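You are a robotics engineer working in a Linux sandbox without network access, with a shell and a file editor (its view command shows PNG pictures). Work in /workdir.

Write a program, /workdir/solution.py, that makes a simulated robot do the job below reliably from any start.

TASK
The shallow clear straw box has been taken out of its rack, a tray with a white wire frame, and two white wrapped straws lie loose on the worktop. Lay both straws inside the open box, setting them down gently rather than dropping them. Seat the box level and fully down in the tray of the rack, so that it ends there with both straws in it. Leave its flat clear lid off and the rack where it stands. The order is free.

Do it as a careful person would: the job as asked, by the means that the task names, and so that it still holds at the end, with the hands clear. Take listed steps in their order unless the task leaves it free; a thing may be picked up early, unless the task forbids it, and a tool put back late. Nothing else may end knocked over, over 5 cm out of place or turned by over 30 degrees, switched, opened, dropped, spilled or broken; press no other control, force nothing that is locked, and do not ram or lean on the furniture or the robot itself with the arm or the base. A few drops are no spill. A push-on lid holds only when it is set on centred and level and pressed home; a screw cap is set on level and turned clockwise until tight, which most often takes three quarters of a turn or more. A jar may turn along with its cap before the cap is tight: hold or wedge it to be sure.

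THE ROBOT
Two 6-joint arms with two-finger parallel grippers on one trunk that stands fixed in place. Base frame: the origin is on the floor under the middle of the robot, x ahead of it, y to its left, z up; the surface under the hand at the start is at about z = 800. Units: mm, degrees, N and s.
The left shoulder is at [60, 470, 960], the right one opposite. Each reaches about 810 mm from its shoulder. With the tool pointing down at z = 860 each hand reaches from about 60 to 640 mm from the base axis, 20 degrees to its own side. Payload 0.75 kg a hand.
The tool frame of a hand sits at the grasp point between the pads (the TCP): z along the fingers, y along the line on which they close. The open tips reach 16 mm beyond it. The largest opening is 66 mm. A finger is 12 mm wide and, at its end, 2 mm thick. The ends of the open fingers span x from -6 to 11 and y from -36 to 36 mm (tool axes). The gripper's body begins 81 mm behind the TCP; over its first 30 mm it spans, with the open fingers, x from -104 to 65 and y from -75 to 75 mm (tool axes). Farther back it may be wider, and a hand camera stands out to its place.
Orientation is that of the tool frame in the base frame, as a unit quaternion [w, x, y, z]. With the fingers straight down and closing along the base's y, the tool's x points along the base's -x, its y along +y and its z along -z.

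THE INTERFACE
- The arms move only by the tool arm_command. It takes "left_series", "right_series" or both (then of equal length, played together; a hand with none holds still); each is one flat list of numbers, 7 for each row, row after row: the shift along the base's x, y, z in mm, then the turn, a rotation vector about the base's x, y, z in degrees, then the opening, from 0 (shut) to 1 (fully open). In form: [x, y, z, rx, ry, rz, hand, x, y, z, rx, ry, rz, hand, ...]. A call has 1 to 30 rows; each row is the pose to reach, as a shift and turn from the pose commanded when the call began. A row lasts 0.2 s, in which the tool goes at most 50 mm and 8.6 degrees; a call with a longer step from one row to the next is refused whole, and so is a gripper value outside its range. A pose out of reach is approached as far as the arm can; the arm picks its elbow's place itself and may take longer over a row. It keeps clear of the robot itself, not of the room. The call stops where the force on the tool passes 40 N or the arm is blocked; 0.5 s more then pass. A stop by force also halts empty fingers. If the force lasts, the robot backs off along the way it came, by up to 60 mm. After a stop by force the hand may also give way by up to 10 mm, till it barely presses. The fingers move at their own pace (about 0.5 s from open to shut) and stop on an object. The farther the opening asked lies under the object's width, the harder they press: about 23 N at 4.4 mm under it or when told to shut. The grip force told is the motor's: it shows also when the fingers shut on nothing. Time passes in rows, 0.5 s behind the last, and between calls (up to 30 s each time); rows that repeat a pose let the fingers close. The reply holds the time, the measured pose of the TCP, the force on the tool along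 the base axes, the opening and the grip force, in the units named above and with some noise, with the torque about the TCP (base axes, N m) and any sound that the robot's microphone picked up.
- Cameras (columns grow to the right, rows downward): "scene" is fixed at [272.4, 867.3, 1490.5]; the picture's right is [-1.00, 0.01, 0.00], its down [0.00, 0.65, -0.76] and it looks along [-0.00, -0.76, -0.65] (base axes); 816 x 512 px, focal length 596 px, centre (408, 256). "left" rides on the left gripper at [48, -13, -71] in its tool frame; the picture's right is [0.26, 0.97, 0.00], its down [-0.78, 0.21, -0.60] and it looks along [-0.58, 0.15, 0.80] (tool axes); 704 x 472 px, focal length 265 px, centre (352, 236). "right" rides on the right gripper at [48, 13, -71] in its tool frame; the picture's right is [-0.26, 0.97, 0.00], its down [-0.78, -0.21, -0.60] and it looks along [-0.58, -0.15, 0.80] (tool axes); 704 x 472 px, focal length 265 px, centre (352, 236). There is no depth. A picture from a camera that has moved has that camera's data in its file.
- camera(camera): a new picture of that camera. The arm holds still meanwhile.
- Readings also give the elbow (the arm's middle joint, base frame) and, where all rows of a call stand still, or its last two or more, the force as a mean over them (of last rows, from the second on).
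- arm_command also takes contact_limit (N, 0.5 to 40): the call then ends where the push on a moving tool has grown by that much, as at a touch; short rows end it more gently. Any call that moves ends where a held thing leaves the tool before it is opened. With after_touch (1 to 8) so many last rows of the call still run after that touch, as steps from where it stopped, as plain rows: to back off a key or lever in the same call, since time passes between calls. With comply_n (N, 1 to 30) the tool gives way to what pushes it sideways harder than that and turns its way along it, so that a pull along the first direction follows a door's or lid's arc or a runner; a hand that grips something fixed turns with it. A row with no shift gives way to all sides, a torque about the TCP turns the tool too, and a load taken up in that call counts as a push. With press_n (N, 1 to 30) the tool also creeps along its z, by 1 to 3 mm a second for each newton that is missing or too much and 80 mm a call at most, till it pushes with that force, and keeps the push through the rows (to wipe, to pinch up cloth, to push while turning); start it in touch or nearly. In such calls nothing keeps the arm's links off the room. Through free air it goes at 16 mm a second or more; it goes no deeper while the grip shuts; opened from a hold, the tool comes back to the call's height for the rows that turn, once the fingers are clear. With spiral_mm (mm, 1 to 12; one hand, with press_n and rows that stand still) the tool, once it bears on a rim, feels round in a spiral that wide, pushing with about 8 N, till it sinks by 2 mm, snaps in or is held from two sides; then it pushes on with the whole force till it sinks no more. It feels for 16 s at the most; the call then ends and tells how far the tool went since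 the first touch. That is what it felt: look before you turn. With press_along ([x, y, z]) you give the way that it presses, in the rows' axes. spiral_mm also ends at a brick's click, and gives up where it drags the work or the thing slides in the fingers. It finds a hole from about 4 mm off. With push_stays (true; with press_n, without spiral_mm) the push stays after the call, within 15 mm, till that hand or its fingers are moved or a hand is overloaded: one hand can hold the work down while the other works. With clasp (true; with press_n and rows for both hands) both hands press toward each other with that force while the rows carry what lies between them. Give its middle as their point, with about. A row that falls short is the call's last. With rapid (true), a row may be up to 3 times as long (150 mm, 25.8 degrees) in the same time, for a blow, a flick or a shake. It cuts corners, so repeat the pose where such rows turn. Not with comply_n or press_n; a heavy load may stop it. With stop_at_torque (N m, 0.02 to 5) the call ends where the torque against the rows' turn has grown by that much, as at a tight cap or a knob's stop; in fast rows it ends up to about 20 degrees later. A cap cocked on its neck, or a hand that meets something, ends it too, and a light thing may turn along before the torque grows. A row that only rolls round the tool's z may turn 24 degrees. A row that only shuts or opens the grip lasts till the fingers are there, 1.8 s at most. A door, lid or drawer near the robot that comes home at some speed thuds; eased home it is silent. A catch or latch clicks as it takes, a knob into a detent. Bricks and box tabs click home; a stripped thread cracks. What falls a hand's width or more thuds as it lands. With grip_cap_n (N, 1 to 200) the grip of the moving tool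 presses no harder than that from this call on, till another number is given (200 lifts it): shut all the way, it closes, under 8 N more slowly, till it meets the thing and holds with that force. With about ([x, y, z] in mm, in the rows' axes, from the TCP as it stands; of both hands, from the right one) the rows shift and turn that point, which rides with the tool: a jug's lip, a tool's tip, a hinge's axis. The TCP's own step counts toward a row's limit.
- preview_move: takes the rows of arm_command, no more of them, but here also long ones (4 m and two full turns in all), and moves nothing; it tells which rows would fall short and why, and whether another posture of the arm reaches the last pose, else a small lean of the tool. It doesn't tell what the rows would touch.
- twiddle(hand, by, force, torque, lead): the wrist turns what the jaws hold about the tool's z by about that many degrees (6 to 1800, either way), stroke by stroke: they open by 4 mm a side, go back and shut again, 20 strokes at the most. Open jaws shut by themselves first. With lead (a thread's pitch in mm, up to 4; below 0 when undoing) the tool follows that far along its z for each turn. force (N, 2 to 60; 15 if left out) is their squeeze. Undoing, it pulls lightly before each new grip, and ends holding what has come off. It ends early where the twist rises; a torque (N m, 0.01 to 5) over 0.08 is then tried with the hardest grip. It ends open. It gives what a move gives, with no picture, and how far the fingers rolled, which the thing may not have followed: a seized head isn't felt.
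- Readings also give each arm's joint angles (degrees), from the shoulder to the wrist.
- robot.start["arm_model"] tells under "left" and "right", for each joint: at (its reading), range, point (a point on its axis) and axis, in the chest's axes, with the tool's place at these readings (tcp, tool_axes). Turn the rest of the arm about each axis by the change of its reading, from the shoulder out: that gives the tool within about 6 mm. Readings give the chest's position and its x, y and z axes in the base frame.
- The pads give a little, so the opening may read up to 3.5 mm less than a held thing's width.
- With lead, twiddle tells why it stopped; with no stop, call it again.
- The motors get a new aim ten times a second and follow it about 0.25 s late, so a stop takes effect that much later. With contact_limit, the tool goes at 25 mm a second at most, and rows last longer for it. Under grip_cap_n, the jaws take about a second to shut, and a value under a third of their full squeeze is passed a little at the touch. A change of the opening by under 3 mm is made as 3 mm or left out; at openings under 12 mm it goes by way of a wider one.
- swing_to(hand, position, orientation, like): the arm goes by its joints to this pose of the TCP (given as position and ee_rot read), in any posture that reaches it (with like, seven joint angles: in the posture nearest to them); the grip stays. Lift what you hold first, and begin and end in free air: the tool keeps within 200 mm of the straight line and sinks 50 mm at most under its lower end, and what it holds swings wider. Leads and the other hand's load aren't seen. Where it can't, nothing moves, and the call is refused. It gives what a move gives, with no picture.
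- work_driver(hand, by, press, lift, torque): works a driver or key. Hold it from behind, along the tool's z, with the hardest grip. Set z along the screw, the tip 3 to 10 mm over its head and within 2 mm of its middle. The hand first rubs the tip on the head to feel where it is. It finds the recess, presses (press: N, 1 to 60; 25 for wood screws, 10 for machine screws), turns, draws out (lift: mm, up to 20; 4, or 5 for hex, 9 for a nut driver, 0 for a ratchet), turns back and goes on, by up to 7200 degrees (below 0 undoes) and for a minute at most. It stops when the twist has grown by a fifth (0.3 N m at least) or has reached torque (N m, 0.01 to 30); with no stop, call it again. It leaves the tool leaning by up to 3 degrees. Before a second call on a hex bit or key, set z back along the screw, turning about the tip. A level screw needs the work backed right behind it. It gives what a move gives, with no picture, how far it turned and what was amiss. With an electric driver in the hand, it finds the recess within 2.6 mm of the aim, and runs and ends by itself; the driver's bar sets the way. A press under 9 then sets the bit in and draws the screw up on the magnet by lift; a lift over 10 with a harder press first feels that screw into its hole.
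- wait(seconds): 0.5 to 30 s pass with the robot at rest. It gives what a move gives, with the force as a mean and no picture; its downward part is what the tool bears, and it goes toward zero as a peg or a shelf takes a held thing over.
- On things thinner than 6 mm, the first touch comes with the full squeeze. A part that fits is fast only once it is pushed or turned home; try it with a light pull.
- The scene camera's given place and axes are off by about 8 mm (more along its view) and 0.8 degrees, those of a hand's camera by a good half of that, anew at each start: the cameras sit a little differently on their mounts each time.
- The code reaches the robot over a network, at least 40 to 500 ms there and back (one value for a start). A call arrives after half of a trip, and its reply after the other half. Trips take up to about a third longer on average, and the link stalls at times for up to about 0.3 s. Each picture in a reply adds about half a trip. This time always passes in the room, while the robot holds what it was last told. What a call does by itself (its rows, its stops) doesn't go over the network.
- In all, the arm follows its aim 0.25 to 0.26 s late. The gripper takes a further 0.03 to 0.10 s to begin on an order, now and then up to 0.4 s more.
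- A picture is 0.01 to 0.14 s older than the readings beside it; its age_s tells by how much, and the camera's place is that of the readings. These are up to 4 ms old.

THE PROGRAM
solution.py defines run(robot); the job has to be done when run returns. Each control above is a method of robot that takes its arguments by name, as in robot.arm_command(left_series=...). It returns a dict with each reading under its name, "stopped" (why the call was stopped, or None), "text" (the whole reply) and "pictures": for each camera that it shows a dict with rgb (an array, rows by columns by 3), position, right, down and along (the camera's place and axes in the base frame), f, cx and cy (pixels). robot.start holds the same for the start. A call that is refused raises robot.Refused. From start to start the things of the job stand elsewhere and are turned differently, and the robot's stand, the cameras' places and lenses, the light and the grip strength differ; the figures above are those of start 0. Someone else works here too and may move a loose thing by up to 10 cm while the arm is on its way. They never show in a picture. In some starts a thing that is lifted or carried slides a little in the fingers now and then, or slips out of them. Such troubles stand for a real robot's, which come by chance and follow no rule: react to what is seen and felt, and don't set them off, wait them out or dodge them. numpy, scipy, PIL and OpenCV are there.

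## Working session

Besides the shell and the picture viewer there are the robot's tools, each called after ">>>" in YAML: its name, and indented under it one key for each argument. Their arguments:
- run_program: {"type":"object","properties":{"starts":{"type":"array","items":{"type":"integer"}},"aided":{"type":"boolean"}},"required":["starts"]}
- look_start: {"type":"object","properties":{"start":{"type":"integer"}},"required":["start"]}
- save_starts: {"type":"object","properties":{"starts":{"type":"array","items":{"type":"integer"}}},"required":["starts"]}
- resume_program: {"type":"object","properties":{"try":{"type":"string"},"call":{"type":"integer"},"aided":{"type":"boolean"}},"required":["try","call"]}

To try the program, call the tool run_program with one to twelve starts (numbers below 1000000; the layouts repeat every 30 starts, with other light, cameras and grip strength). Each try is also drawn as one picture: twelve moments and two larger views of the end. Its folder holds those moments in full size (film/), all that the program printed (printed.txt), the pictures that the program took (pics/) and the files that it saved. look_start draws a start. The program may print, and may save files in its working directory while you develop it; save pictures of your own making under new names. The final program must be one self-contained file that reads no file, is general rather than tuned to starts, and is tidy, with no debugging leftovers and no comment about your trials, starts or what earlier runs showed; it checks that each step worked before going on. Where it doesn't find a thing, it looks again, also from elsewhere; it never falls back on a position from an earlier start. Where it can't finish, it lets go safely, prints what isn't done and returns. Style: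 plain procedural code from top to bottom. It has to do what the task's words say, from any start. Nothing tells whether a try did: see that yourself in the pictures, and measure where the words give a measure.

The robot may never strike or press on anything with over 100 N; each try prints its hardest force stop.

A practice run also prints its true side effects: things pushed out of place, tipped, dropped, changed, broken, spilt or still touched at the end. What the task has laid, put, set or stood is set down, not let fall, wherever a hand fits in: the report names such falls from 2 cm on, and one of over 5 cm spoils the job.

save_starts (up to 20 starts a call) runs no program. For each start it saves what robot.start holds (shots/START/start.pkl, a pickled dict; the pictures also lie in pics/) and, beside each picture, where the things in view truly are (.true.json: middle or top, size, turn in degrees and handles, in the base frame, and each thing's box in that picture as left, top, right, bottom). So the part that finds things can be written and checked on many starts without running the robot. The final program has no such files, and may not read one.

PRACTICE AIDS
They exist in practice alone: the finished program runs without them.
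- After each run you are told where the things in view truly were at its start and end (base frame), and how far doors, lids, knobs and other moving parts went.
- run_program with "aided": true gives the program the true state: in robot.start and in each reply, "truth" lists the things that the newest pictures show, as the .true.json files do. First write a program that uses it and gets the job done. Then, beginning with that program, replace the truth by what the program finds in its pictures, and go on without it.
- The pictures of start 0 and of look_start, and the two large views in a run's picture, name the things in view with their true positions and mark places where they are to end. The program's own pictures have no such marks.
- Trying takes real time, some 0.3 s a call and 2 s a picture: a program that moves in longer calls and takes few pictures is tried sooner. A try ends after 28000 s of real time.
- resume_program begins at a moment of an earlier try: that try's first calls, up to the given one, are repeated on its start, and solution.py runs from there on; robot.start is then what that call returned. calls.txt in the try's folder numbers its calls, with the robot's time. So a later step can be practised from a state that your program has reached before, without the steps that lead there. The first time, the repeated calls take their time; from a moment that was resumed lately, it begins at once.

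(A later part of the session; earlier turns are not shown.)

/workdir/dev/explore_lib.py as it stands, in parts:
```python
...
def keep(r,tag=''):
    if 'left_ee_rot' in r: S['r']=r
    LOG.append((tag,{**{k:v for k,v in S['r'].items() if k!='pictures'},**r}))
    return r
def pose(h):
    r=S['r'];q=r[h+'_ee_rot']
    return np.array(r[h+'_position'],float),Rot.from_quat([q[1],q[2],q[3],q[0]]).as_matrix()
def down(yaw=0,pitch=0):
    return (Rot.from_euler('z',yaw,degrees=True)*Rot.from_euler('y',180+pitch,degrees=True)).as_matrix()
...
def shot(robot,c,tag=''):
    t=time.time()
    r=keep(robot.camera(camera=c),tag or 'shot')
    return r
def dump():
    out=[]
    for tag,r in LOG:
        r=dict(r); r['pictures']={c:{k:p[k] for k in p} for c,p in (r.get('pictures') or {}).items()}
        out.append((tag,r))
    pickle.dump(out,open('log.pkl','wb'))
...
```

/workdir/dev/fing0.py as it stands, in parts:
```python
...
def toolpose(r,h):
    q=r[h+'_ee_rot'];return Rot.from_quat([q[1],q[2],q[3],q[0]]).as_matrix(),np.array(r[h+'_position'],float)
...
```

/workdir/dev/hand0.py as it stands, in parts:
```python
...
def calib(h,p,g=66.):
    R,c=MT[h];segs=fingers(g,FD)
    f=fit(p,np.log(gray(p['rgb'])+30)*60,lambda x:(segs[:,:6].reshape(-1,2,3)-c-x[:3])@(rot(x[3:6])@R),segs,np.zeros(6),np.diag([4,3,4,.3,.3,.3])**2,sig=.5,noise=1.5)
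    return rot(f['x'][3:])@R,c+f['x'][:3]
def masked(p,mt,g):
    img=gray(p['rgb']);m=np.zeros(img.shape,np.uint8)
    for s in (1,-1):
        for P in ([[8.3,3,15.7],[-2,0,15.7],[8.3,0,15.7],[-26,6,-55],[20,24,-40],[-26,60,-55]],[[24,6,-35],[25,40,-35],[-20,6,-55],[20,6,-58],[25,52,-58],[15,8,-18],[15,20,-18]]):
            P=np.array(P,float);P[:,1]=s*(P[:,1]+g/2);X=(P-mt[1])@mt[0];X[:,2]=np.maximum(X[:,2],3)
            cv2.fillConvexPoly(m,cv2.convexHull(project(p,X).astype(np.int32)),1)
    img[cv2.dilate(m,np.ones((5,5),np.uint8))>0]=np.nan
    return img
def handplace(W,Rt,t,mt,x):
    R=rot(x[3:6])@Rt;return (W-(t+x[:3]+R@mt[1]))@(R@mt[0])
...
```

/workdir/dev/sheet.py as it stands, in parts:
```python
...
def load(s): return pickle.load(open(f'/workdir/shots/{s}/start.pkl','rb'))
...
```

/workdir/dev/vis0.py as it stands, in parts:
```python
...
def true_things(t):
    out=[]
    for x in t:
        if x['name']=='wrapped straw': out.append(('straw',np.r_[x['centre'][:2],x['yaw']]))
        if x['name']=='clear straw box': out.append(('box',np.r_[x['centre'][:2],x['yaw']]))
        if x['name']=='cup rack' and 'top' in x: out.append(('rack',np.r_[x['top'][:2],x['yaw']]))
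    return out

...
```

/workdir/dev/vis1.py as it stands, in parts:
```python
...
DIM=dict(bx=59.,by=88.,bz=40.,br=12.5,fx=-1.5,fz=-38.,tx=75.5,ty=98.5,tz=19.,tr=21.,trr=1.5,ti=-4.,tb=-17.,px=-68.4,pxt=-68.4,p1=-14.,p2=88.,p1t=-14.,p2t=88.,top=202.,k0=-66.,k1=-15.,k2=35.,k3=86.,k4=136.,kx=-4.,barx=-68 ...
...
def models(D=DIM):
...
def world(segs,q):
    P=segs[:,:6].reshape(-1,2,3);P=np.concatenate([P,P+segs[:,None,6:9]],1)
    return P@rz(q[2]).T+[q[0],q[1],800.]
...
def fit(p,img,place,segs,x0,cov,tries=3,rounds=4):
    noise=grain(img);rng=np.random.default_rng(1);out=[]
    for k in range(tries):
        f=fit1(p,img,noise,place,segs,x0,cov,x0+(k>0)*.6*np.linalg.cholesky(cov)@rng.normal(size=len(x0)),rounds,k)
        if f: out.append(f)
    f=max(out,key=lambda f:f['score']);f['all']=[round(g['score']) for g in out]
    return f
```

```bash
cd /workdir; export OMP_NUM_THREADS=1 OPENBLAS_NUM_THREADS=1; cat > dev/err1.py <<'E'
import sys; sys.path.insert(0,'dev')
from hand0 import *
import vis1
from vis1 import models,world,fit,pickv,DIM
D=pickle.load(open('dev/D.pkl','rb'));M=models(D)
def Wof(M,T,x): return np.vstack([world(M[k],q+x[6+3*j:9+3*j]) for j,(k,q) in enumerate(T)])
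osd=[.35,.35,.35]*4
out={}
for path in sys.argv[2:]:
    items=[]
    L=pickle.load(open(path,'rb'));d=L[0][1];T=true_things(d['truth']);mt={h:calib(h,d['pictures'][h]) for h in ('left','right')}
    prev={h:np.zeros(6) for h in mt}
    for i,(t,r) in enumerate(L):
        for h in ('left','right'):
            if h in r['pictures']:
                p=r['pictures'][h];Rt,t=toolpose(r,h)
                pl=lambda x:handplace(Wof(M,T,x),Rt,t,mt[h],x)
                best=None
                for x0,cov in ((np.zeros(18),np.diag([5,5,4,2.5,2.5,3]+osd)**2),(np.r_[prev[h],np.zeros(12)],np.diag([5,5,4,1.5,1.5,1.5]+osd)**2)):
                    try: f=fit(p,masked(p,mt[h],r[h+'_opening']),pl,np.vstack([M[k] for k,q in T]),x0,cov,2)
                    except ValueError: continue
                    if best is None or f['score']>best['score']: best=f
                if best is None: continue
                f=best
                if f['score']>60: prev[h]=f['x'][:6]
                items.append(dict(i=i,h=h,x=f['x'][:6],C=f['C'][:6,:6],score=f['score'],q=np.array(r[h+'_joint angles']),t=t,R=Rt,F=np.array(r[h+'_ft_force']),Tq=np.array(r[h+'_wrist_torque'])))
                print(path[5:17],i,h[0],f['x'][:6].round(1),np.sqrt(np.diag(f['C']))[:6].round(1),round(f['score']),np.round(r[h+'_joint angles']).astype(int),flush=True)
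    out[path]=dict(items=items,model=d['arm_model'],mt=mt)
pickle.dump(out,open(sys.argv[1],'wb'))
E
python dev/err1.py dev/e1.pkl runs/006_start3/log.pkl runs/006_start6/log.pkl runs/005_start7/log.pkl > dev/o1.txt 2>&1 &
python dev/err1.py dev/e2.pkl runs/006_start12/log.pkl runs/006_start28/log.pkl > dev/o2.txt 2>&1; wait; head -70 dev/o1.txt
```

```text
006_start3/l 0 l [ 2.2  0.9 -0.6  2.  -0.7 -0.7] [3.2 1.2 1.1 0.3 0.7 0.2] 101 [34  9  0 81  0 91 34]
006_start3/l 0 r [-5.8  2.8  3.6  3.9  2.5 -2.2] [0.5 0.5 0.3 0.1 0.1 0.1] 213 [ 61  25   0  50   0 106  61]
006_start3/l 5 l [ 1.3 -0.1  0.   2.2 -1.1 -0.6] [0.7 0.5 0.5 0.1 0.1 0.1] 234 [ 36  24   0  66   1  91 -90]
006_start3/l 7 l [ 0.4  0.1 -2.   1.9 -1.2 -1.6] [0.6 0.5 0.4 0.1 0.1 0.2] 233 [ 48  -3   0 109  11  48 -24]
006_start3/l 9 l [ 4.3 -1.3 -5.6  1.3 -1.5 -1.6] [0.5 0.5 0.6 0.1 0.1 0.1] 197 [ 56 -31   0 145  -2  35   2]
006_start3/l 11 l [ 2.5  2.2 -0.6  2.  -1.  -1.3] [0.6 0.5 0.8 0.1 0.1 0.1] 233 [ 41 -16   0 127   1  69 -40]
006_start3/l 13 l [ 2.2  0.8 -0.6  2.1 -0.7 -1.4] [0.6 0.3 0.5 0.1 0.1 0.1] 272 [ 32   8   0 101   0  71 -62]
006_start3/l 15 l [ 1.1  1.2 -0.7  2.4 -0.4 -1.1] [0.6 0.3 0.5 0.1 0.1 0.1] 325 [ 25  -1   0 103  14  73 -68]
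006_start3/l 17 l [ 1.2  0.5 -0.7  2.  -0.9 -1.4] [0.6 0.3 0.4 0.1 0.1 0.1] 232 [ 38  16   0  96   0  67 -60]
006_start3/l 19 l [-0.2  0.4 -3.6  2.2 -0.8 -1.2] [0.8 0.4 0.6 0.1 0.1 0.1] 276 [ 28  -8   0 109  25  63 -60]
006_start3/l 21 l [ 2.2  1.8 -1.5  1.4 -1.5 -1.6] [0.5 0.4 0.5 0.1 0.1 0.1] 201 [ 58 -16   0 131  -2  49   0]
006_start3/l 23 l [ 1.3  0.2 -1.8  2.1 -1.2 -1.4] [0.9 0.4 0.8 0.1 0.3 0.1] 153 [ 39  22   0  84   1  74 -22]
006_start3/l 25 l [-0.2  1.3 -2.1  1.9 -0.5 -1.8] [0.6 0.6 0.6 0.1 0.1 0.1] 138 [ 30   9   0 113  18  56 -83]
006_start3/l 27 l [ 1.7  0.6 -0.1  2.1 -0.8 -1. ] [0.6 0.3 0.6 0.1 0.1 0.1] 296 [ 32   8   0  91   0  80 -74]
006_start3/l 29 l [ 3.3  1.5 -2.5  1.8 -1.2 -0.9] [0.6 0.5 0.6 0.1 0.1 0.1] 238 [ 45 -21   0 112   1  74  -8]
006_start3/l 31 l [-4.   0.4 -3.1  2.1 -0.9 -1.5] [0.8 0.4 0.4 0.1 0.1 0.1] 181 [  20   22    0   95   32   72 -111]
006_start3/l 33 l [ 1.4  0.7 -1.6  1.6 -2.1 -1. ] [0.5 0.7 0.5 0.1 0.1 0.1] 211 [ 63  -4   0 101  -1  86  21]
006_start3/l 35 l [ 1.7  0.2 -1.   2.  -1.1 -1.2] [0.5 0.3 0.5 0.1 0.1 0.1] 229 [ 44  25   0  77   2  79 -57]
006_start3/l 38 r [ 4.4 -1.6  5.5  2.7 -1.7 -6. ] [1.3 0.7 0.6 0.1 0.1 0.2] 244 [ -24  -22    0  136   30   77 -114]
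006_start3/l 40 r [ 0.6  1.9  0.1  4.4 -1.6 -4.1] [1.3 0.6 0.6 0.1 0.1 0.2] 253 [   4    2    0  101    0   77 -110]
006_start3/l 42 r [ 0.9  3.4  1.6  4.4 -1.2 -2.8] [1.1 0.6 0.4 0.1 0.1 0.2] 294 [  9   1   0  84   0  96 -98]
006_start3/l 44 r [ 3.9  0.8  5.7  3.8 -1.3 -5.4] [1.1 0.7 0.5 0.1 0.1 0.2] 262 [ -8 -27   0 136  31  72 -99]
006_start3/l 46 r [ 2.9  3.4  5.4  4.3 -1.5 -3.9] [1.1 0.7 0.5 0.1 0.1 0.2] 291 [ -3 -36   0 129  14  82 -72]
006_start3/l 48 r [-3.7  5.9  1.9  4.8  0.1 -3.5] [1.  0.7 0.5 0.1 0.1 0.1] 306 [ 26 -34   0 130   0  83 -35]
006_start3/l 50 r [ 3.6 -2.4  5.2  3.3 -1.3 -5.9] [1.2 0.6 0.4 0.1 0.1 0.2] 244 [  -7  -10    0  126   32   68 -104]
006_start3/l 52 r [-0.6  1.8  1.3  4.3 -1.6 -3.5] [1.2 0.6 0.5 0.1 0.1 0.2] 298 [  2 -11   0 102   0  90 -79]
006_start3/l 54 r [-0.   6.1  2.3  4.6 -1.  -3. ] [1.1 0.7 0.6 0.1 0.1 0.1] 287 [ 11 -44   0 135  -1  88 -63]
006_start3/l 56 r [ 1.3  3.4  1.6  4.5 -1.2 -2.7] [1.1 0.6 0.4 0.1 0.1 0.2] 285 [  9  -2   0  86   0  96 -81]
006_start3/l 58 r [-0.3  1.6  4.7  4.6 -0.9 -4.4] [1.  0.6 0.5 0.1 0.1 0.2] 245 [  8 -13   0 112  15  83 -92]
006_start3/l 60 r [-2.2  4.1  2.2  4.8 -0.5 -3.5] [1.  0.6 0.4 0.1 0.1 0.2] 306 [ 17 -19   0 112   0  86 -69]
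006_start3/l 63 r [-8.4  5.2  1.1  4.3  1.8 -2.9] [0.6 0.8 0.3 0.1 0.1 0.1] 191 [52 -2  0 88 -1 93 22]
006_start3/l 65 r [-6.6  4.   2.5  4.   2.7 -2.8] [0.5 0.6 0.3 0.1 0.1 0.1] 211 [61 10  0 75  0 95 31]
006_start3/l 67 r [-2.9  4.8  2.5  4.5  1.7 -3. ] [0.7 0.6 0.4 0.1 0.1 0.1] 179 [41  4  0 83  0 94 11]
006_start6/l 0 l [-7.2 -5.8  0.7 -4.8  1.2 -7.7] [1.7 1.1 1.2 0.2 0.3 0.1] 183 [ 49  -2   0  81   0 101  49]
006_start6/l 0 r [ 1.7 -5.9  0.7  0.1  1.6 -6. ] [0.5 0.7 0.4 0.1 0.1 0.1] 202 [ 62  32   0  39   0 110  62]
006_start6/l 4 l [ 1.2 -2.   4.5 -3.8 -1.9 -3.9] [0.6 0.3 0.4 0.1 0.1 0.1] 215 [ 41   9   0 114  14  46 -45]
006_start6/l 6 l [-4.9 -5.8  1.8 -4.9  0.8 -5.5] [0.7 0.5 0.6 0.1 0.1 0.1] 221 [ 43   4   0 105   0  73  -8]
006_start6/l 8 l [-4.7 -5.5  2.5 -4.9  0.6 -6.9] [0.7 0.4 0.6 0.1 0.1 0.1] 269 [ 40   8   0  81   1  90 -57]
006_start6/l 10 l [-5.9 -6.7  2.3 -5.1  1.2 -6.5] [0.6 0.4 0.8 0.1 0.1 0.1] 267 [ 43  -3   0  98   0  86 -50]
006_start6/l 12 l [-10.2  -7.8   1.1  -4.5   1.4  -6. ] [0.8 0.6 0.7 0.1 0.1 0.1] 214 [ 51 -14   0 116  -1  78 -35]
006_start6/l 14 l [ 3.6 -2.   8.6 -4.4 -4.4 -3.1] [0.8 0.4 0.5 0.1 0.1 0.1] 208 [ 28   2   0 108  32  61 -80]
006_start6/l 16 l [-10.5  -5.8   2.6  -2.9   0.8  -6.2] [0.5 0.6 0.6 0.1 0.1 0.1] 270 [ 63 -11   0 108  -4  70  11]
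006_start6/l 18 l [-7.2 -6.9  2.3 -4.7  0.3 -5.3] [0.9 0.6 0.8 0.1 0.2 0.1] 181 [ 42 -11   0 120   2  70 -55]
006_start6/l 20 l [-8.1 -5.6  1.6 -1.6 -1.1 -4.9] [0.8 0.5 0.7 0.1 0.1 0.1] 207 [ 56 -32   0 136  -6  48  13]
006_start6/l 22 l [-3.5 -2.2  5.4 -2.  -1.9 -4.7] [0.6 0.5 0.6 0.1 0.1 0.1] 239 [ 46 -21   0 128   1  44  -2]
006_start6/l 24 l [ 0.8 -3.8  9.6 -4.  -4.5 -3.9] [0.7 0.4 0.7 0.1 0.1 0.1] 310 [ 26 -19   0 119  28  65 -66]
006_start6/l 26 l [-8.  -7.   1.5 -4.6  0.9 -5.9] [0.7 0.5 0.6 0.1 0.1 0.1] 264 [ 47 -16   0 120   0  75  -4]
006_start6/l 28 l [-5.3 -7.3  1.8 -5.   0.8 -6.6] [0.6 0.4 0.8 0.1 0.1 0.1] 316 [ 40 -11   0 106   0  86 -47]
006_start6/l 30 l [-5.2 -4.9  1.3 -4.4  1.4 -5.3] [0.5 0.4 0.4 0.1 0.1 0.1] 217 [ 51  15   0  99   0  67 -30]
006_start6/l 32 l [-7.5 -6.6  1.4 -4.6  1.4 -5.8] [0.6 0.5 0.6 0.1 0.1 0.1] 267 [ 50  -3   0 108   0  75 -15]
006_start6/l 34 l [-3.5 -2.6  3.  -5.1 -0.9 -6.2] [0.7 0.4 1.  0.1 0.2 0.1] 206 [  27   18    0   80    1   83 -102]
006_start6/l 37 r [ 3.3  3.   3.2  2.8  3.4 -5.7] [0.9 0.7 0.4 0.1 0.1 0.1] 235 [ -25  -31    0  137   31   79 -102]
006_start6/l 39 r [ 3.2  2.4  2.6  1.9  3.8 -5.7] [0.8 0.7 0.4 0.1 0.1 0.1] 259 [ -20  -17    0  127   29   81 -113]
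006_start6/l 41 r [-0.2  2.1  0.5  0.8  1.7 -6.9] [0.9 0.6 0.4 0.  0.1 0.1] 286 [ 16 -34   0 131   0  84 -52]
006_start6/l 43 r [ 3.2  3.3  2.7  2.   4.1 -5.4] [0.7 0.6 0.3 0.  0.1 0.1] 266 [ -7 -15   0 116  30  78 -88]
006_start6/l 45 r [ 0.5  1.7  0.8  0.9  1.6 -6.6] [0.7 0.6 0.3 0.  0.1 0.1] 325 [  8 -20   0 109   0  92 -76]
006_start6/l 47 r [-0.8 -0.3  1.4  0.9  1.6 -6.6] [0.7 0.6 0.4 0.  0.1 0.1] 326 [ 18 -24   0 108   0  95 -65]
006_start6/l 49 r [ 1.2  3.1  1.8  1.6  2.7 -6.2] [0.7 0.7 0.4 0.  0.1 0.1] 299 [ -6 -26   0 119  15  87 -90]
006_start6/l 51 r [-1.2  2.   1.   0.9  1.7 -7. ] [1.2 0.9 1.1 0.1 0.1 0.1] 180 [ 19 -38   0 140  -1  78 -36]
006_start6/l 53 r [ 4.5  1.5  3.   2.4  4.  -5.8] [0.8 0.6 0.3 0.  0.1 0.1] 200 [ -11   -6    0  122   33   67 -102]
006_start6/l 55 r [-0.3  2.5  0.3  1.1  1.6 -6.8] [1.  0.7 0.5 0.1 0.1 0.1] 251 [ 10 -42   0 136   0  86 -50]
006_start6/l 57 r [ 0.5  2.   1.   0.8  1.7 -6.6] [0.7 0.6 0.3 0.  0.1 0.1] 269 [ 12 -20   0 114   0  87 -51]
006_start6/l 59 r [ 0.8  2.1  0.4  1.2  1.5 -6.6] [0.8 0.7 0.4 0.  0.1 0.1] 285 [  2 -28   0 115   0  92 -69]
006_start6/l 62 r [ 1.3 -1.8  1.   0.2  2.2 -6.5] [0.5 0.4 0.3 0.1 0.1 0.1] 164 [42  6  0 80 -1 94 12]
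006_start6/l 64 r [-0.  -2.3  2.  -0.1  1.8 -6.5] [0.4 0.6 0.4 0.1 0.1 0.1] 175 [52 15  0 67  0 98 22]
006_start6/l 66 r [-0.6 -2.  -0.2  0.3  1.7 -6.6] [0.5 0.4 0.3 0.1 0.1 0.2] 165 [34 14  0 71  0 97  3]
005_start7/l 0 l [ 0.2  4.8 -0.1  1.1  2.7 -1. ] [2.  1.2 1.  0.2 0.4 0.1] 159 [ 49   2   0  74   0 104  49]
005_start7/l 0 r [ 3.9  2.8 -1.8 -4.4 -6.4  0.4] [0.4 0.6 0.3 0.1 0.1 0.2] 121 [54 28  0 57  0 96 54]
005_start7/l 3 l [ 1.5  7.1 -1.4  1.1  2.6 -1. ] [1.2 0.7 0.4 0.1 0.3 0.1] 192 [52 28  0 53  0 99 51]
005_start7/l 5 l [ 2.   7.1 -1.3  1.1  2.8 -1. ] [1.2 0.7 0.4 0.1 0.3 0.1] 203 [ 52  31   0  50   0 100  51]
```

```bash
cd /workdir; export OMP_NUM_THREADS=1 OPENBLAS_NUM_THREADS=1; cat > dev/err2.py <<'E'
import sys; sys.path.insert(0,'dev')
from hand0 import *
np.set_printoptions(suppress=True,linewidth=200,precision=2)
E={**pickle.load(open('dev/e1.pkl','rb')),**pickle.load(open('dev/e2.pkl','rb'))}
J6=[0,1,3,4,5,6]
def fk(m,q):
    R=np.eye(3);t=np.array([0,0,960.]);ax=[];pt=[]
    for j in J6:
        a=np.array(m['axis'][j]);a=a/np.linalg.norm(a);p=np.array(m['point'][j])
        ax.append(R@a);pt.append(R@p+t)
        Q=rot(a*(q[j]-m['at'][j]));t=t+R@(p-Q@p);R=R@Q
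    return R@np.array(m['tool_axes']).T,R@m['tcp']+t,np.array(ax),np.array(pt)
for path,e in E.items():
  for h in ('left','right'):
    it=[v for v in e['items'] if v['h']==h and v['score']>100]
    if len(it)<6: continue
    m=e['model'][h];A=[];b=[];W=[];fe=[]
    for v in it:
        R,t,ax,pt=fk(m,v['q']);fe.append(np.r_[t-v['t'],Rot.from_matrix(R@v['R'].T).as_rotvec(degrees=True)])
        J=np.vstack([np.cross(ax,t-pt).T*np.pi/180,ax.T])
        Jt=np.zeros((6,6));Jt[:3,:3]=R;Jt[3:,3:]=R
        A.append(np.c_[J,Jt]);b.append(v['x']);W.append(np.linalg.inv(np.linalg.cholesky(v['C']+np.diag([.5,.5,.5,.15,.15,.15])**2)))
    A=np.array(A);b=np.array(b);W=np.array(W)
    for name,pr in (('joint',[5]*6+[1e-3]*6),('joint+tool',[5]*6+[1,1,1,.4,.4,.4])):
        AA=np.vstack([(W@A).reshape(-1,12),np.diag(1/np.array(pr))]);bb=np.r_[np.einsum('nij,nj->ni',W,b).ravel(),np.zeros(12)]
        x=np.linalg.lstsq(AA,bb,rcond=None)[0];r=b-A@x
        print(path[5:17],h[0],len(it),name,x,'res',r.std(0),'raw',b.std(0))
    print('   fk err',np.abs(fe).max(0))
E
python dev/err2.py
```

```text
006_start3/l l 17 joint [ 0.84  0.43 -0.39 -2.25  0.38  0.22 -0.    0.    0.   -0.    0.    0.  ] res [1.   0.58 1.72 0.1  0.19 0.14] raw [1.71 0.78 1.41 0.26 0.41 0.32]
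006_start3/l l 17 joint+tool [ 0.77  0.18 -0.26 -2.1   0.37  0.1  -0.37  0.57  1.13 -0.06  0.24 -0.  ] res [0.91 0.65 1.52 0.1  0.21 0.13] raw [1.71 0.78 1.41 0.26 0.41 0.32]
   fk err [0.44 0.58 0.45 0.15 0.13 0.14]
006_start3/l r 16 joint [-1.65 -1.14  0.86  4.18 -1.56  1.57  0.    0.   -0.   -0.   -0.    0.  ] res [2.24 2.59 1.79 0.11 0.17 0.2 ] raw [3.73 2.36 1.75 0.54 1.51 1.12]
006_start3/l r 16 joint+tool [-1.46 -0.71  0.79  4.19 -1.91  1.72  4.    1.34 -2.37 -0.05 -0.16  0.01] res [1.67 1.22 1.35 0.13 0.18 0.17] raw [3.73 2.36 1.75 0.54 1.51 1.12]
   fk err [0.36 0.41 0.31 0.14 0.19 0.13]
006_start6/l l 17 joint [-1.05 -1.7   1.7   4.22 -2.69 -8.07  0.   -0.   -0.    0.   -0.    0.  ] res [1.19 1.48 1.64 0.07 0.15 0.1 ] raw [3.79 1.89 2.5  1.03 1.89 1.15]
006_start6/l l 17 joint+tool [-1.16 -1.24  1.3   4.19 -2.55 -8.06  0.99 -2.15 -1.02 -0.1  -0.16  0.05] res [1.21 1.14 1.3  0.11 0.15 0.08] raw [3.79 1.89 2.5  1.03 1.89 1.15]
   fk err [0.67 0.38 0.44 0.15 0.12 0.1 ]
006_start6/l r 16 joint [-0.69  0.63 -0.73  1.27  1.35  6.09 -0.   -0.    0.   -0.    0.    0.  ] res [0.71 1.32 1.35 0.19 0.1  0.1 ] raw [1.64 2.48 1.01 0.8  0.92 0.47]
006_start6/l r 16 joint+tool [-0.56  0.29 -0.41  1.26  1.17  6.1  -0.98 -2.21  0.22 -0.27  0.16  0.04] res [0.71 0.87 0.9  0.16 0.09 0.11] raw [1.64 2.48 1.01 0.8  0.92 0.47]
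   fk err [0.45 0.49 0.34 0.13 0.14 0.14]
005_start7/l l 13 joint [-1.15  0.9  -1.13  1.29  2.74 -1.83 -0.    0.   -0.   -0.   -0.    0.  ] res [1.21 0.85 1.41 0.28 0.56 0.11] raw [1.28 0.82 1.45 0.32 0.55 0.32]
005_start7/l l 13 joint+tool [-1.17  0.9  -0.96  1.36  2.58 -1.83 -0.19 -0.   -0.93 -0.09 -0.06  0.01] res [1.19 0.82 1.41 0.28 0.57 0.1 ] raw [1.28 0.82 1.45 0.32 0.55 0.32]
   fk err [0.41 0.51 0.48 0.11 0.14 0.1 ]
005_start7/l r 7 joint [ 3.3   1.12 -1.17 -7.99 -0.09  2.05 -0.    0.   -0.    0.    0.    0.  ] res [1.16 0.85 0.99 0.13 0.13 0.19] raw [1.38 1.2  0.44 0.85 0.57 0.27]
005_start7/l r 7 joint+tool [ 3.35  0.81 -0.74 -8.03 -0.25  2.1  -1.44  0.94 -0.1   0.01  0.08  0.01] res [0.39 0.81 0.85 0.12 0.13 0.19] raw [1.38 1.2  0.44 0.85 0.57 0.27]
   fk err [0.26 0.15 0.32 0.14 0.06 0.1 ]
006_start12/ l 17 joint [-1.26 -0.97  0.34  4.23 -0.32  1.76  0.   -0.   -0.    0.    0.   -0.  ] res [1.54 1.99 1.27 0.14 0.28 0.12] raw [3.87 1.39 2.32 0.44 0.8  0.88]
006_start12/ l 17 joint+tool [-1.32 -0.51 -0.    4.21 -0.33  1.72  1.25 -2.13 -1.41 -0.04 -0.02 -0.01] res [1.16 1.66 1.02 0.13 0.27 0.12] raw [3.87 1.39 2.32 0.44 0.8  0.88]
   fk err [0.56 0.36 0.54 0.09 0.16 0.13]
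006_start12/ r 16 joint [ 2.8   1.54 -1.45 -7.63  1.75 -2.37 -0.   -0.    0.    0.    0.   -0.  ] res [2.14 2.44 4.26 0.43 0.36 0.23] raw [5.49 4.16 4.92 0.91 1.86 1.38]
006_start12/ r 16 joint+tool [ 2.68  0.87 -0.92 -7.44  1.76 -2.4  -4.3  -1.23  1.51  0.18  0.49 -0.02] res [1.81 1.74 3.65 0.44 0.25 0.21] raw [5.49 4.16 4.92 0.91 1.86 1.38]
   fk err [0.54 0.4  0.43 0.11 0.15 0.11]
006_start28/ l 13 joint [ 0.44 -0.01  0.1  -1.17 -0.21  2.45 -0.    0.    0.   -0.    0.   -0.  ] res [1.16 0.62 1.32 0.26 0.35 0.1 ] raw [1.78 0.79 1.13 0.44 0.51 0.34]
006_start28/ l 13 joint+tool [ 0.32 -0.01  0.22 -1.04 -0.24  2.28 -1.04 -0.19 -0.13 -0.26  0.04 -0.01] res [0.96 0.83 1.36 0.23 0.35 0.11] raw [1.78 0.79 1.13 0.44 0.51 0.34]
   fk err [0.49 0.49 0.34 0.09 0.08 0.08]
006_start28/ r 16 joint [ 0.07  0.19 -0.12 -0.2   0.53 -2.92 -0.   -0.    0.   -0.    0.   -0.  ] res [0.72 1.36 1.16 0.13 0.17 0.11] raw [0.9  1.6  1.06 0.28 0.49 0.11]
006_start28/ r 16 joint+tool [ 0.05  0.06 -0.24 -0.2   0.72 -2.92 -0.52 -0.92  1.49 -0.09  0.05 -0.02] res [0.71 1.   1.15 0.12 0.16 0.08] raw [0.9  1.6  1.06 0.28 0.49 0.11]
   fk err [0.37 0.36 0.53 0.12 0.06 0.12]
```

```bash
cd /workdir; export OMP_NUM_THREADS=1 OPENBLAS_NUM_THREADS=1; cat > dev/err3.py <<'E'
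import sys; sys.path.insert(0,'dev')
from hand0 import *
np.set_printoptions(suppress=True,linewidth=220,precision=2)
E={**pickle.load(open('dev/e1.pkl','rb')),**pickle.load(open('dev/e2.pkl','rb'))}
J6=[0,1,3,4,5,6]
def fk(m,q,dl=np.zeros((6,3))):
    R=np.eye(3);t=np.array([0,0,960.]);ax=[];pt=[]
    for k,j in enumerate(J6):
        a=np.array(m['axis'][j]);a=a/np.linalg.norm(a);p=np.array(m['point'][j])
        t=t+R@dl[k]
        ax.append(R@a);pt.append(R@p+t)
        Q=rot(a*(q[j]-m['at'][j]));t=t+R@(p-Q@p);R=R@Q
    return R@np.array(m['tool_axes']).T,R@m['tcp']+t,np.array(ax),np.array(pt)
def pred(m,v,x):
    R0,t0,ax,pt=fk(m,v['q'])
    q=v['q'].copy();q[J6]+=x[:6]
    dl=np.zeros((6,3));dl[0]=x[12:15]
    com=(t0+pt[4])/2
    def tq(k,masses): return sum(ms*np.cross(c-pt[k],[0,0,-9.81])@ax[k] for ms,c in masses)/1000
    ms=[(.8,(pt[1]+pt[2])/2),(.7,(pt[2]+pt[4])/2),(.9,com)]
    g=np.array([tq(1,ms),tq(2,ms[1:]),tq(3,ms[2:]),tq(4,ms[2:])])
    q[[1,3,4,5]]+=x[15:19]*g
    ft=np.array([np.cross(a,t0-p)@v['F']/1000+a@v['Tq'] for a,p in zip(ax,pt)])
    q[J6]+=x[19:25]*np.tanh(ft/np.array([.5,1,1,.1,.1,.05]))
    q[J6]+=x[25:31]*(v['q'][J6]-np.array(m['at'])[J6])/100
    R,t,_,_=fk(m,q,dl)
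    R=R@rot(x[9:12]);t=t+R@x[6:9]
    return np.r_[t-t0,Rot.from_matrix(R@R0.T).as_rotvec(degrees=True)],ft
if __name__=='__main__':
 tot={}
 for path,e in E.items():
  for h in ('left','right'):
    it=[v for v in e['items'] if v['h']==h and v['score']>130]
    if len(it)<10: continue
    m=e['model'][h]
    W=[np.linalg.inv(np.linalg.cholesky(v['C']+np.diag([.4,.4,.4,.1,.1,.1])**2)) for v in it]
    z=1e-3
    for name,pr in (('joint',[5]*6+[z]*25),('+tool',[5]*6+[1,1,1,.3,.3,.3]+[z]*19),('+base',[5]*6+[z]*6+[5]*3+[z]*16),('+grav',[5]*6+[z]*9+[.5]*4+[z]*12),('+lash',[5]*6+[z]*13+[.5]*6+[z]*6),('+gain',[5]*6+[z]*19+[2]*6),('all',[5]*6+[1,1,1,.3,.3,.3]+[5]*3+[.5]*10+[2]*6)):
        pr=np.array(pr);use=pr>z*2
        def full(y): x=np.zeros(31);x[use]=y;return x
        f=lambda y:np.r_[np.concatenate([w@(pred(m,v,full(y))[0]-v['x']) for v,w in zip(it,W)]),y/pr[use]]
        s=least_squares(f,np.zeros(use.sum()),loss='soft_l1',max_nfev=12)
        r=np.array([pred(m,v,full(s.x))[0]-v['x'] for v in it]);tot.setdefault(name,[]).append(s.cost)
        print(path[5:17],h[0],len(it),name,round(s.cost),'res',r.std(0),s.x)
 for k in tot: print(k,np.round(tot[k]),sum(tot[k]))
E
time python dev/err3.py
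```

```text
006_start3/l l 16 joint 55 res [1.02 0.64 1.82 0.09 0.19 0.15] [ 0.84  0.5  -0.49 -2.26  0.49  0.24]
006_start3/l l 16 +tool 44 res [0.97 0.56 1.63 0.12 0.21 0.13] [ 0.77  0.3  -0.29 -2.07  0.42  0.09 -0.4   0.67  0.37 -0.11  0.22 -0.  ]
006_start3/l l 16 +base 40 res [1.1  0.46 1.23 0.09 0.18 0.13] [ 0.77 -0.13  0.4  -2.25  0.22  0.13  2.54 -2.57  0.27]
006_start3/l l 16 +grav 46 res [1.04 0.62 1.47 0.14 0.19 0.14] [ 0.85  0.8  -0.46 -2.29  0.43  0.25 -0.06  0.   -0.15 -0.01]
006_start3/l l 16 +lash 51 res [0.99 0.65 1.72 0.1  0.19 0.16] [ 0.85  0.55 -0.48 -2.26  0.47  0.23  0.04 -0.12  0.04 -0.04 -0.01  0.06]
006_start3/l l 16 +gain 44 res [1.04 0.55 1.43 0.14 0.19 0.12] [ 0.85  0.48 -0.51 -2.26  0.48 -0.03 -0.35 -0.39  0.22  0.07  0.21 -0.3 ]
006_start3/l l 16 all 33 res [0.97 0.46 1.21 0.1  0.21 0.11] [ 0.76 -0.17  0.61 -2.09  0.43 -0.03 -0.03  0.12  0.67 -0.13  0.14 -0.    2.74 -2.16 -0.25 -0.01 -0.1  -0.01  0.06  0.02  0.08 -0.03 -0.02  0.03  0.03  0.37  0.07 -0.09 -0.35 -0.13 -0.15]
006_start3/l r 16 joint 139 res [1.9  2.22 1.69 0.1  0.18 0.17] [-1.54 -1.08  0.98  4.26 -1.79  1.55]
006_start3/l r 16 +tool 76 res [1.65 1.3  1.46 0.11 0.17 0.17] [-1.47 -0.73  0.77  4.22 -1.94  1.63  4.21  1.42 -1.58 -0.06 -0.14  0.01]
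006_start3/l r 16 +base 54 res [1.52 1.08 0.98 0.09 0.18 0.16] [-1.2  -0.12  0.18  4.22 -2.06  1.95 -5.85 -5.33  1.44]
006_start3/l r 16 +grav 133 res [1.87 2.16 1.51 0.15 0.21 0.2 ] [-1.47 -1.37  0.76  4.26 -1.76  1.69  0.05  0.07  0.52  0.08]
006_start3/l r 16 +lash 130 res [2.07 2.24 1.6  0.09 0.22 0.17] [-1.56 -1.25  1.04  4.28 -1.78  1.54  0.05  0.25 -0.03  0.05 -0.04 -0.1 ]
006_start3/l r 16 +gain 82 res [1.25 1.47 1.58 0.13 0.26 0.18] [-1.02 -0.96  1.    4.32 -2.    2.19  1.97  0.99  0.21 -0.81 -2.1   0.69]
006_start3/l r 16 all 184 res [1.73 1.17 1.17 0.15 0.44 0.27] [-0.91 -0.65  0.02  3.33 -1.38  0.84  0.47  0.23  0.08 -0.06 -0.41  0.73 -0.44 -0.29 -0.19 -0.03  0.21 -0.05  0.09 -0.04 -0.01  0.07  0.13 -0.13 -0.06  1.09  0.44 -0.31  0.04  0.35 -0.15]
006_start6/l l 17 joint 74 res [1.14 1.48 1.55 0.08 0.15 0.11] [-1.08 -1.56  1.62  4.43 -2.47 -8.24]
006_start6/l l 17 +tool 62 res [1.14 1.11 1.25 0.08 0.15 0.09] [-1.16 -1.12  1.21  4.33 -2.31 -6.42  0.75 -1.94 -0.72  0.02 -0.2   1.83]
006_start6/l l 17 +base 28 res [0.78 0.64 0.62 0.07 0.15 0.09] [-1.3  -0.22  0.05  4.41 -2.17 -8.37 -6.49  3.84 -0.15]
006_start6/l l 17 +grav 51 res [1.16 1.48 0.79 0.13 0.18 0.1 ] [-1.1  -2.02  2.13  4.45 -2.41 -8.26  0.11 -0.15  0.14 -0.  ]
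006_start6/l l 17 +lash 72 res [1.06 1.32 1.54 0.09 0.16 0.12] [-1.14 -1.55  1.64  4.46 -2.48 -8.31 -0.07  0.01  0.02 -0.    0.01  0.1 ]
006_start6/l l 17 +gain 48 res [0.92 1.02 0.79 0.15 0.17 0.18] [-0.91 -1.55  1.48  4.39 -2.23 -7.79  1.85  1.26  0.17  0.38  0.27  0.36]
006_start6/l l 17 all 345 res [1.86 1.92 2.02 0.6  0.94 0.74] [ 0.65 -0.46  0.14  2.1  -1.   -2.11  0.28 -0.02  0.09  0.55 -1.51  2.01 -0.06  0.28 -0.16 -0.11  0.11 -0.05 -0.09 -0.72  0.13  0.02  0.04 -0.23 -0.06  0.26  0.23 -0.11  0.04  0.36  1.53]
006_start6/l r 16 joint 67 res [0.69 1.39 1.41 0.2  0.09 0.1 ] [-0.69  0.66 -0.68  1.31  1.28  6.11]
006_start6/l r 16 +tool 42 res [0.75 0.92 0.95 0.14 0.09 0.1 ] [-0.53  0.33 -0.32  1.32  1.06  6.25 -1.07 -2.16 -0.22 -0.21  0.14 -0.07]
006_start6/l r 16 +base 34 res [0.75 0.86 0.61 0.2  0.11 0.09] [-0.32  0.04  0.2   1.35  1.01  6.32  4.82 -0.99  1.61]
006_start6/l r 16 +grav 47 res [0.66 1.43 0.78 0.15 0.17 0.09] [-0.72  1.08 -0.37  1.32  1.27  6.01 -0.09 -0.11 -0.04  0.09]
006_start6/l r 16 +lash 64 res [0.67 1.43 1.34 0.21 0.13 0.1 ] [-0.7   0.72 -0.68  1.32  1.24  6.08  0.03 -0.11  0.    0.   -0.01 -0.01]
006_start6/l r 16 +gain 40 res [0.69 0.9  0.82 0.15 0.16 0.09] [-0.94  0.3  -0.63  1.33  1.31  5.58 -0.62 -1.05 -0.2  -0.06  0.38 -0.44]
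006_start6/l r 16 all 35 res [0.62 0.78 0.63 0.12 0.11 0.1 ] [-0.75  0.4  -0.02  1.36  1.23  3.64  0.06 -0.84  0.22 -0.12  0.16  2.34  0.96  0.01  0.02 -0.02 -0.15 -0.04  0.08 -0.07  0.06 -0.05  0.01  0.03  0.01 -0.43 -0.31  0.01  0.22  0.22 -0.16]
005_start7/l l 10 joint 27 res [1.22 0.89 1.29 0.26 0.46 0.1 ] [-1.16  1.02 -1.37  1.29  2.89 -1.86]
005_start7/l l 10 +tool 25 res [1.19 0.83 1.25 0.26 0.47 0.09] [-1.19  0.92 -0.96  1.35  2.55 -1.87 -0.47 -0.11 -1.39 -0.08  0.07  0.01]
005_start7/l l 10 +base 19 res [1.07 0.59 1.21 0.26 0.45 0.09] [-0.63  0.26  0.09  1.39  2.27 -1.35  6.14  0.45  1.26]
005_start7/l l 10 +grav 25 res [1.22 0.92 1.21 0.27 0.46 0.1 ] [-1.15  1.59 -1.62  1.29  2.92 -1.85 -0.07  0.05 -0.03  0.05]
005_start7/l l 10 +lash 26 res [1.24 0.86 1.21 0.26 0.46 0.09] [-1.15  1.03 -1.37  1.29  2.88 -1.85  0.01 -0.04  0.02 -0.    0.01  0.08]
005_start7/l l 10 +gain 22 res [1.16 0.87 1.21 0.26 0.47 0.07] [-1.15  1.28 -1.53  1.29  2.94 -1.89 -0.35 -0.7   0.    0.33 -0.77 -0.15]
005_start7/l l 10 all 25 res [1.17 0.78 1.03 0.25 0.48 0.08] [-1.03  0.91 -0.19  1.31  2.38 -2.1  -0.07  0.24 -0.35 -0.14  0.14 -0.33  1.56 -0.27  0.61 -0.01 -0.15 -0.06  0.05 -0.05 -0.01 -0.07 -0.06  0.09  0.   -0.16 -0.41  0.17  0.15 -0.6  -0.05]
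006_start12/ l 17 joint 84 res [1.48 1.87 1.25 0.14 0.28 0.13] [-1.24 -0.97  0.46  4.24 -0.46  1.77]
006_start12/ l 17 +tool 63 res [1.23 1.6  1.04 0.14 0.27 0.12] [-1.31 -0.57  0.05  4.24 -0.36  2.07  1.58 -2.01 -0.72 -0.04 -0.    0.34]
006_start12/ l 17 +base 74 res [1.4  1.72 1.14 0.14 0.28 0.13] [-1.25 -0.8   0.27  4.23 -0.43  1.78 -0.83  0.53 -0.04]
006_start12/ l 17 +grav 90 res [1.45 1.84 1.28 0.14 0.28 0.12] [-1.17 -0.78  0.2   4.19 -0.36  1.88 -0.02  0.03 -0.06 -0.07]
006_start12/ l 17 +lash 71 res [1.33 1.49 1.15 0.13 0.27 0.18] [-1.28 -0.95  0.41  4.24 -0.38  1.75 -0.18 -0.13  0.11 -0.04 -0.05 -0.12]
006_start12/ l 17 +gain 57 res [1.08 1.19 0.96 0.21 0.3  0.18] [-1.16 -0.93  0.33  4.24 -0.23  2.2   1.58  0.87  0.14 -0.44  0.18  0.43]
006_start12/ l 17 all 64 res [1.19 1.27 0.87 0.15 0.33 0.16] [-1.17 -0.62  0.16  4.07 -0.16  1.04  0.33 -0.37 -0.09  0.02 -0.21 -0.91 -0.36  0.25 -0.01 -0.   -0.04 -0.03  0.18 -0.1  -0.13  0.09 -0.02 -0.08 -0.15  0.41  0.33  0.1  -0.01  0.    0.  ]
006_start12/ r 15 joint 198 res [2.21 2.88 4.3  0.42 0.36 0.23] [ 2.73  1.5  -1.12 -7.63  1.58 -2.55]
006_start12/ r 15 +tool 162 res [1.79 2.37 4.01 0.41 0.23 0.22] [ 2.59  1.25 -0.89 -7.36  1.57 -1.46 -1.41 -0.43 -0.07  0.21  0.39 -1.16]
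006_start12/ r 15 +base 118 res [1.67 2.   3.52 0.41 0.33 0.25] [ 2.28  0.65 -0.45 -7.66  1.92 -3.01  4.47  7.08 -0.98]
006_start12/ r 15 +grav 316 res [1.66 3.07 3.46 0.53 0.25 0.34] [ 2.24  1.09  0.02 -6.79  0.41 -2.92 -0.06 -0.03  0.67  0.04]
006_start12/ r 15 +lash 194 res [2.04 2.91 4.42 0.41 0.31 0.27] [ 2.66  1.59 -1.14 -7.64  1.62 -2.7  -0.11 -0.31  0.   -0.05  0.04 -0.14]
006_start12/ r 15 +gain 140 res [1.79 1.79 3.66 0.44 0.47 0.3 ] [ 2.13  1.72 -2.07 -7.75  2.31 -3.42 -2.47 -0.54  1.01  0.73  3.71 -0.95]
006_start12/ r 15 all 217 res [1.95 2.24 3.83 0.52 0.93 0.43] [ 1.82  0.83 -0.09 -6.11  1.37 -1.23 -0.33 -0.29 -0.08  0.83  1.74 -1.07  0.45  0.33  0.16  0.06 -0.39  0.18 -0.   -0.1   0.21 -0.37  0.12  0.36 -0.02 -1.33 -0.64  0.76 -0.17 -0.4   0.55]
006_start28/ l 10 joint 19 res [0.49 0.38 0.62 0.25 0.24 0.1 ] [ 0.53 -0.06  0.13 -1.19 -0.25  2.58]
006_start28/ l 10 +tool 14 res [0.45 0.49 0.58 0.18 0.24 0.1 ] [ 0.43  0.04  0.1  -1.14 -0.17  2.45 -0.56 -0.34 -0.31 -0.2  -0.01 -0.01]
006_start28/ l 10 +base 17 res [0.71 0.45 0.54 0.24 0.21 0.1 ] [ 0.21  0.04 -0.03 -1.23 -0.17  2.31 -1.59 -1.52 -0.12]
006_start28/ l 10 +grav 19 res [0.49 0.43 0.63 0.23 0.24 0.09] [ 0.54 -0.06 -0.14 -1.23 -0.28  2.58 -0.    0.08 -0.26  0.05]
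006_start28/ l 10 +lash 18 res [0.48 0.35 0.6  0.25 0.24 0.07] [ 0.54 -0.05  0.13 -1.18 -0.26  2.59 -0.04 -0.02  0.02 -0.02 -0.02 -0.06]
006_start28/ l 10 +gain 17 res [0.47 0.49 0.67 0.22 0.23 0.08] [ 0.55 -0.07  0.22 -1.24 -0.28  2.62 -0.18 -0.12 -0.11  0.41  0.18  0.05]
006_start28/ l 10 all 13 res [0.44 0.51 0.6  0.19 0.18 0.07] [ 0.33  0.32 -0.07 -1.19 -0.26  2.97 -0.35 -0.03 -0.32 -0.18 -0.05  0.59 -1.7  -0.44  0.46 -0.    0.    0.01  0.15 -0.03 -0.03  0.02  0.01 -0.03 -0.03 -0.25 -0.39 -0.08  0.12 -0.07  0.03]
006_start28/ r 16 joint 50 res [0.73 1.36 1.15 0.13 0.17 0.1 ] [ 0.09  0.2  -0.16 -0.24  0.58 -2.88]
006_start28/ r 16 +tool 37 res [0.82 1.01 1.15 0.12 0.17 0.08] [ 0.11  0.09 -0.3  -0.22  0.78 -3.   -0.4  -0.99  1.45 -0.08  0.04  0.12]
006_start28/ r 16 +base 34 res [0.77 0.99 0.96 0.13 0.17 0.07] [ 0.23 -0.17 -0.21 -0.22  1.   -2.74  2.55  0.46 -2.46]
006_start28/ r 16 +grav 46 res [0.78 1.32 1.03 0.11 0.2  0.11] [ 0.09  0.34  0.64 -0.27  0.57 -2.9  -0.03 -0.23 -0.35 -0.22]
006_start28/ r 16 +lash 48 res [0.74 1.24 1.16 0.13 0.17 0.11] [ 0.1   0.2  -0.16 -0.22  0.59 -2.87  0.04 -0.02  0.01  0.05 -0.04  0.03]
006_start28/ r 16 +gain 40 res [0.6  1.07 1.1  0.11 0.19 0.11] [-0.08  0.15 -0.21 -0.25  0.61 -3.1  -0.59 -0.28  0.01  0.33  0.32 -0.21]
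006_start28/ r 16 all 31 res [0.73 0.9  0.77 0.1  0.14 0.12] [ 0.06  0.35  0.53 -0.16  0.96 -2.8   0.08 -0.38  0.76 -0.06  0.11  0.13  1.18  0.2  -1.35 -0.04 -0.27 -0.   -0.03  0.01 -0.01 -0.04  0.04  0.03  0.08 -0.2   0.47  0.26  0.38  0.44  0.09]
joint [ 55. 139.  74.  67.  27.  84. 198.  19.  50.] 711.8826737861514
+tool [ 44.  76.  62.  42.  25.  63. 162.  14.  37.] 525.9405374479227
+base [ 40.  54.  28.  34.  19.  74. 118.  17.  34.] 419.0589608572485
+grav [ 46. 133.  51.  47.  25.  90. 316.  19.  46.] 772.1449425112961
+lash [ 51. 130.  72.  64.  26.  71. 194.  18.  48.] 673.5352156476279
+gain [ 44.  82.  48.  40.  22.  57. 140.  17.  40.] 489.78883464899
all [ 33. 184. 345.  35.  25.  64. 217.  13.  31.] 947.1701862551869
real	1m24.077s
user	1m23.892s
sys	0m0.075s
```

```bash
cd /workdir; cat > dev/ex3.py <<'E'
def run(robot):
    keep(robot.start,'start')
    rng=np.random.default_rng(int(robot.start['left_position'][0]*10))
    def cmd(h,d,w,n=None,hold=0,op=1.):
        d=np.array(d,float);w=np.array(w,float)
        n=n or int(max(1,np.ceil(np.linalg.norm(d)/30),np.ceil(np.linalg.norm(w)/8)))
        rows=[]
        for i in list(range(1,n+1))+[n]*hold: rows+=[*(d*i/n),*(w*i/n),op]
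        r=robot.arm_command(**{h+'_series':[float(x) for x in rows]})
        keep(r,('cmd',h,d,w,n,hold))
        C[h]=(C[h][0]+d,Rot.from_rotvec(w,degrees=True).as_matrix()@C[h][1])
    def to(h,p,R,**kw): cmd(h,np.array(p)-C[h][0],Rot.from_matrix(R@C[h][1].T).as_rotvec(degrees=True),**kw)
    C={h:pose(h) for h in ('left','right')}
    cmd('right',[-30,-30,40],[0,0,0]);to('right',[200,-380,1100],down())
    for c,yaw in (([350,250,920],0),([430,130,900],-60),([260,300,960],40)):
        to('left',c,down(yaw));to('left',c,down(yaw),hold=3)
        for k in range(22):
            s=rng.choice([3,8,25])
            p=C['left'][0]+rng.normal(size=3)*s;p=np.clip(p,np.array(c)-25,np.array(c)+40)
            to('left',p,down(yaw+rng.normal()*s/5,rng.normal()*s/8),hold=int(rng.choice([0,0,2])))
            if k%7==0: cmd('left',[0,0,0],[0,0,0],hold=4)
    for yaw in (0,-45,-90,-135,45,90):
        to('left',[330,200,930],down(yaw),op=1. if yaw%90==0 else .25);shot(robot,'scene')
    dump()
E
cat dev/explore_lib.py dev/ex3.py > solution.py
```

```text
(no output)
```

>>> run_program:
  starts: [7,12,3]
  aided: true

```text
start 7: the program ran to its end; ended at 111 s after 98 calls; force stops 0; side effects: none; picture: runs/007_start7/film.png
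truly, at the start (base frame, mm): wrapped straw middle [434.0, 146.0, 803.0], turned 90.0 degrees; clear straw box middle [400.0, 40.0, 820.0], turned -90.0 degrees; wrapped straw middle [317.0, 299.0, 803.0], turned -167.0 degrees; cup rack top [361.0, -114.0, 804.0], turned 91.0 degrees; cup rack middle [339.0, -114.0, 904.0], turned 91.0 degrees
truly, at the end (base frame, mm): wrapped straw middle [434.0, 146.0, 803.0], turned 90.0 degrees; clear straw box middle [400.0, 40.0, 820.0], turned -90.0 degrees; wrapped straw middle [317.0, 299.0, 803.0], turned -167.0 degrees; cup rack top [361.0, -114.0, 804.0], turned 91.0 degrees; cup rack middle [339.0, -114.0, 904.0], turned 91.0 degrees; straw box lid middle [330.0, -550.0, 802.0], turned -90.0 degrees; bottle cap middle [616.0, 441.0, 917.0], turned -30.0 degrees; sesame oil bottle middle [616.0, 441.0, 870.0], turned -30.0 degrees; bottle cap middle [671.0, 399.0, 954.0], turned -20.0 degrees; vinegar bottle middle [671.0, 399.0, 880.0], turned -20.0 degrees; bottle cap middle [663.0, 456.0, 930.0], turned -50.0 degrees; chilli oil bottle middle [663.0, 456.0, 877.0], turned -50.0 degrees; top left unit drawer middle [349.0, 555.0, 689.0], slid to 0.0 (shut 0.0, open 273.0)
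truly, parts that move: top left unit drawer slides from 0 (shut) to 273 (open) mm: 0 at the start, 0 to 0 on the way, 0 at the end; turntable tray turns from 0 (shut) to 360 (open) degrees: -0 at the start, -0 to -0 on the way, -0 at the end

start 12: the program ran to its end; ended at 113 s after 98 calls; force stops 0; side effects: none; picture: runs/007_start12/film.png
truly, at the start (base frame, mm): wrapped straw middle [439.0, 191.0, 803.0], turned -101.0 degrees; clear straw box middle [295.0, 79.0, 820.0], turned -90.0 degrees; wrapped straw middle [289.0, 296.0, 803.0], turned -130.0 degrees; cup rack top [420.0, -100.0, 804.0], turned 90.0 degrees; cup rack middle [398.0, -100.0, 904.0], turned 90.0 degrees
truly, at the end (base frame, mm): wrapped straw middle [439.0, 191.0, 803.0], turned -101.0 degrees; clear straw box middle [295.0, 79.0, 820.0], turned -90.0 degrees; wrapped straw middle [289.0, 296.0, 803.0], turned -130.0 degrees; cup rack top [420.0, -100.0, 804.0], turned 90.0 degrees; cup rack middle [398.0, -100.0, 904.0], turned 90.0 degrees; straw box lid middle [330.0, -500.0, 802.0], turned -90.0 degrees; bottle cap middle [616.0, 491.0, 917.0], turned -30.0 degrees; sesame oil bottle middle [616.0, 491.0, 870.0], turned -30.0 degrees; bottle cap middle [671.0, 449.0, 954.0], turned -20.0 degrees; vinegar bottle middle [671.0, 449.0, 880.0], turned -20.0 degrees
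truly, parts that move: top left unit drawer slides from 0 (shut) to 273 (open) mm: 0 at the start, 0 to 0 on the way, 0 at the end; turntable tray turns from 0 (shut) to 360 (open) degrees: -0 at the start, -0 to -0 on the way, -0 at the end

start 3: the program ran to its end; ended at 113 s after 98 calls; force stops 0; side effects: none; picture: runs/007_start3/film.png
truly, at the start (base frame, mm): wrapped straw middle [420.0, 160.0, 803.0], turned 71.0 degrees; clear straw box middle [400.0, 40.0, 820.0], turned -90.0 degrees; wrapped straw middle [332.0, 272.0, 803.0], turned 120.0 degrees; cup rack top [400.0, -134.0, 804.0], turned -104.0 degrees; cup rack middle [421.0, -139.0, 904.0], turned -104.0 degrees; bottle cap middle [616.0, 441.0, 917.0], turned -30.0 degrees; bottle cap middle [671.0, 399.0, 954.0], turned -20.0 degrees; sesame oil bottle middle [616.0, 441.0, 870.0], turned -30.0 degrees; bottle cap middle [663.0, 456.0, 930.0], turned -50.0 degrees; vinegar bottle middle [671.0, 399.0, 880.0], turned -20.0 degrees; bottle cap middle [731.0, 413.0, 981.0], turned 2.0 degrees; chilli oil bottle middle [663.0, 456.0, 877.0], turned -50.0 degrees; bottle cap middle [711.0, 481.0, 1035.0], turned -10.0 degrees; oyster sauce bottle middle [731.0, 413.0, 897.0], turned 2.0 degrees; soy sauce bottle middle [711.0, 481.0, 930.0], turned -10.0 degrees; turntable tray middle [691.0, 478.0, 820.0], turned to -0.0 degrees (shut 0.0, open 360.0)
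truly, at the end (base frame, mm): wrapped straw middle [420.0, 160.0, 803.0], turned 71.0 degrees; clear straw box middle [400.0, 40.0, 820.0], turned -90.0 degrees; wrapped straw middle [332.0, 272.0, 803.0], turned 120.0 degrees; cup rack top [400.0, -134.0, 804.0], turned -104.0 degrees; cup rack middle [421.0, -139.0, 904.0], turned -104.0 degrees; bottle cap middle [616.0, 441.0, 917.0], turned -30.0 degrees; sesame oil bottle middle [616.0, 441.0, 870.0], turned -30.0 degrees; straw box lid middle [330.0, -550.0, 802.0], turned -90.0 degrees; bottle cap middle [671.0, 399.0, 954.0], turned -20.0 degrees; vinegar bottle middle [671.0, 399.0, 880.0], turned -20.0 degrees; bottle cap middle [663.0, 456.0, 930.0], turned -50.0 degrees; chilli oil bottle middle [663.0, 456.0, 877.0], turned -50.0 degrees
truly, parts that move: turntable tray turns from 0 (shut) to 360 (open) degrees: -0 at the start, -0 to -0 on the way, -0 at the end
```

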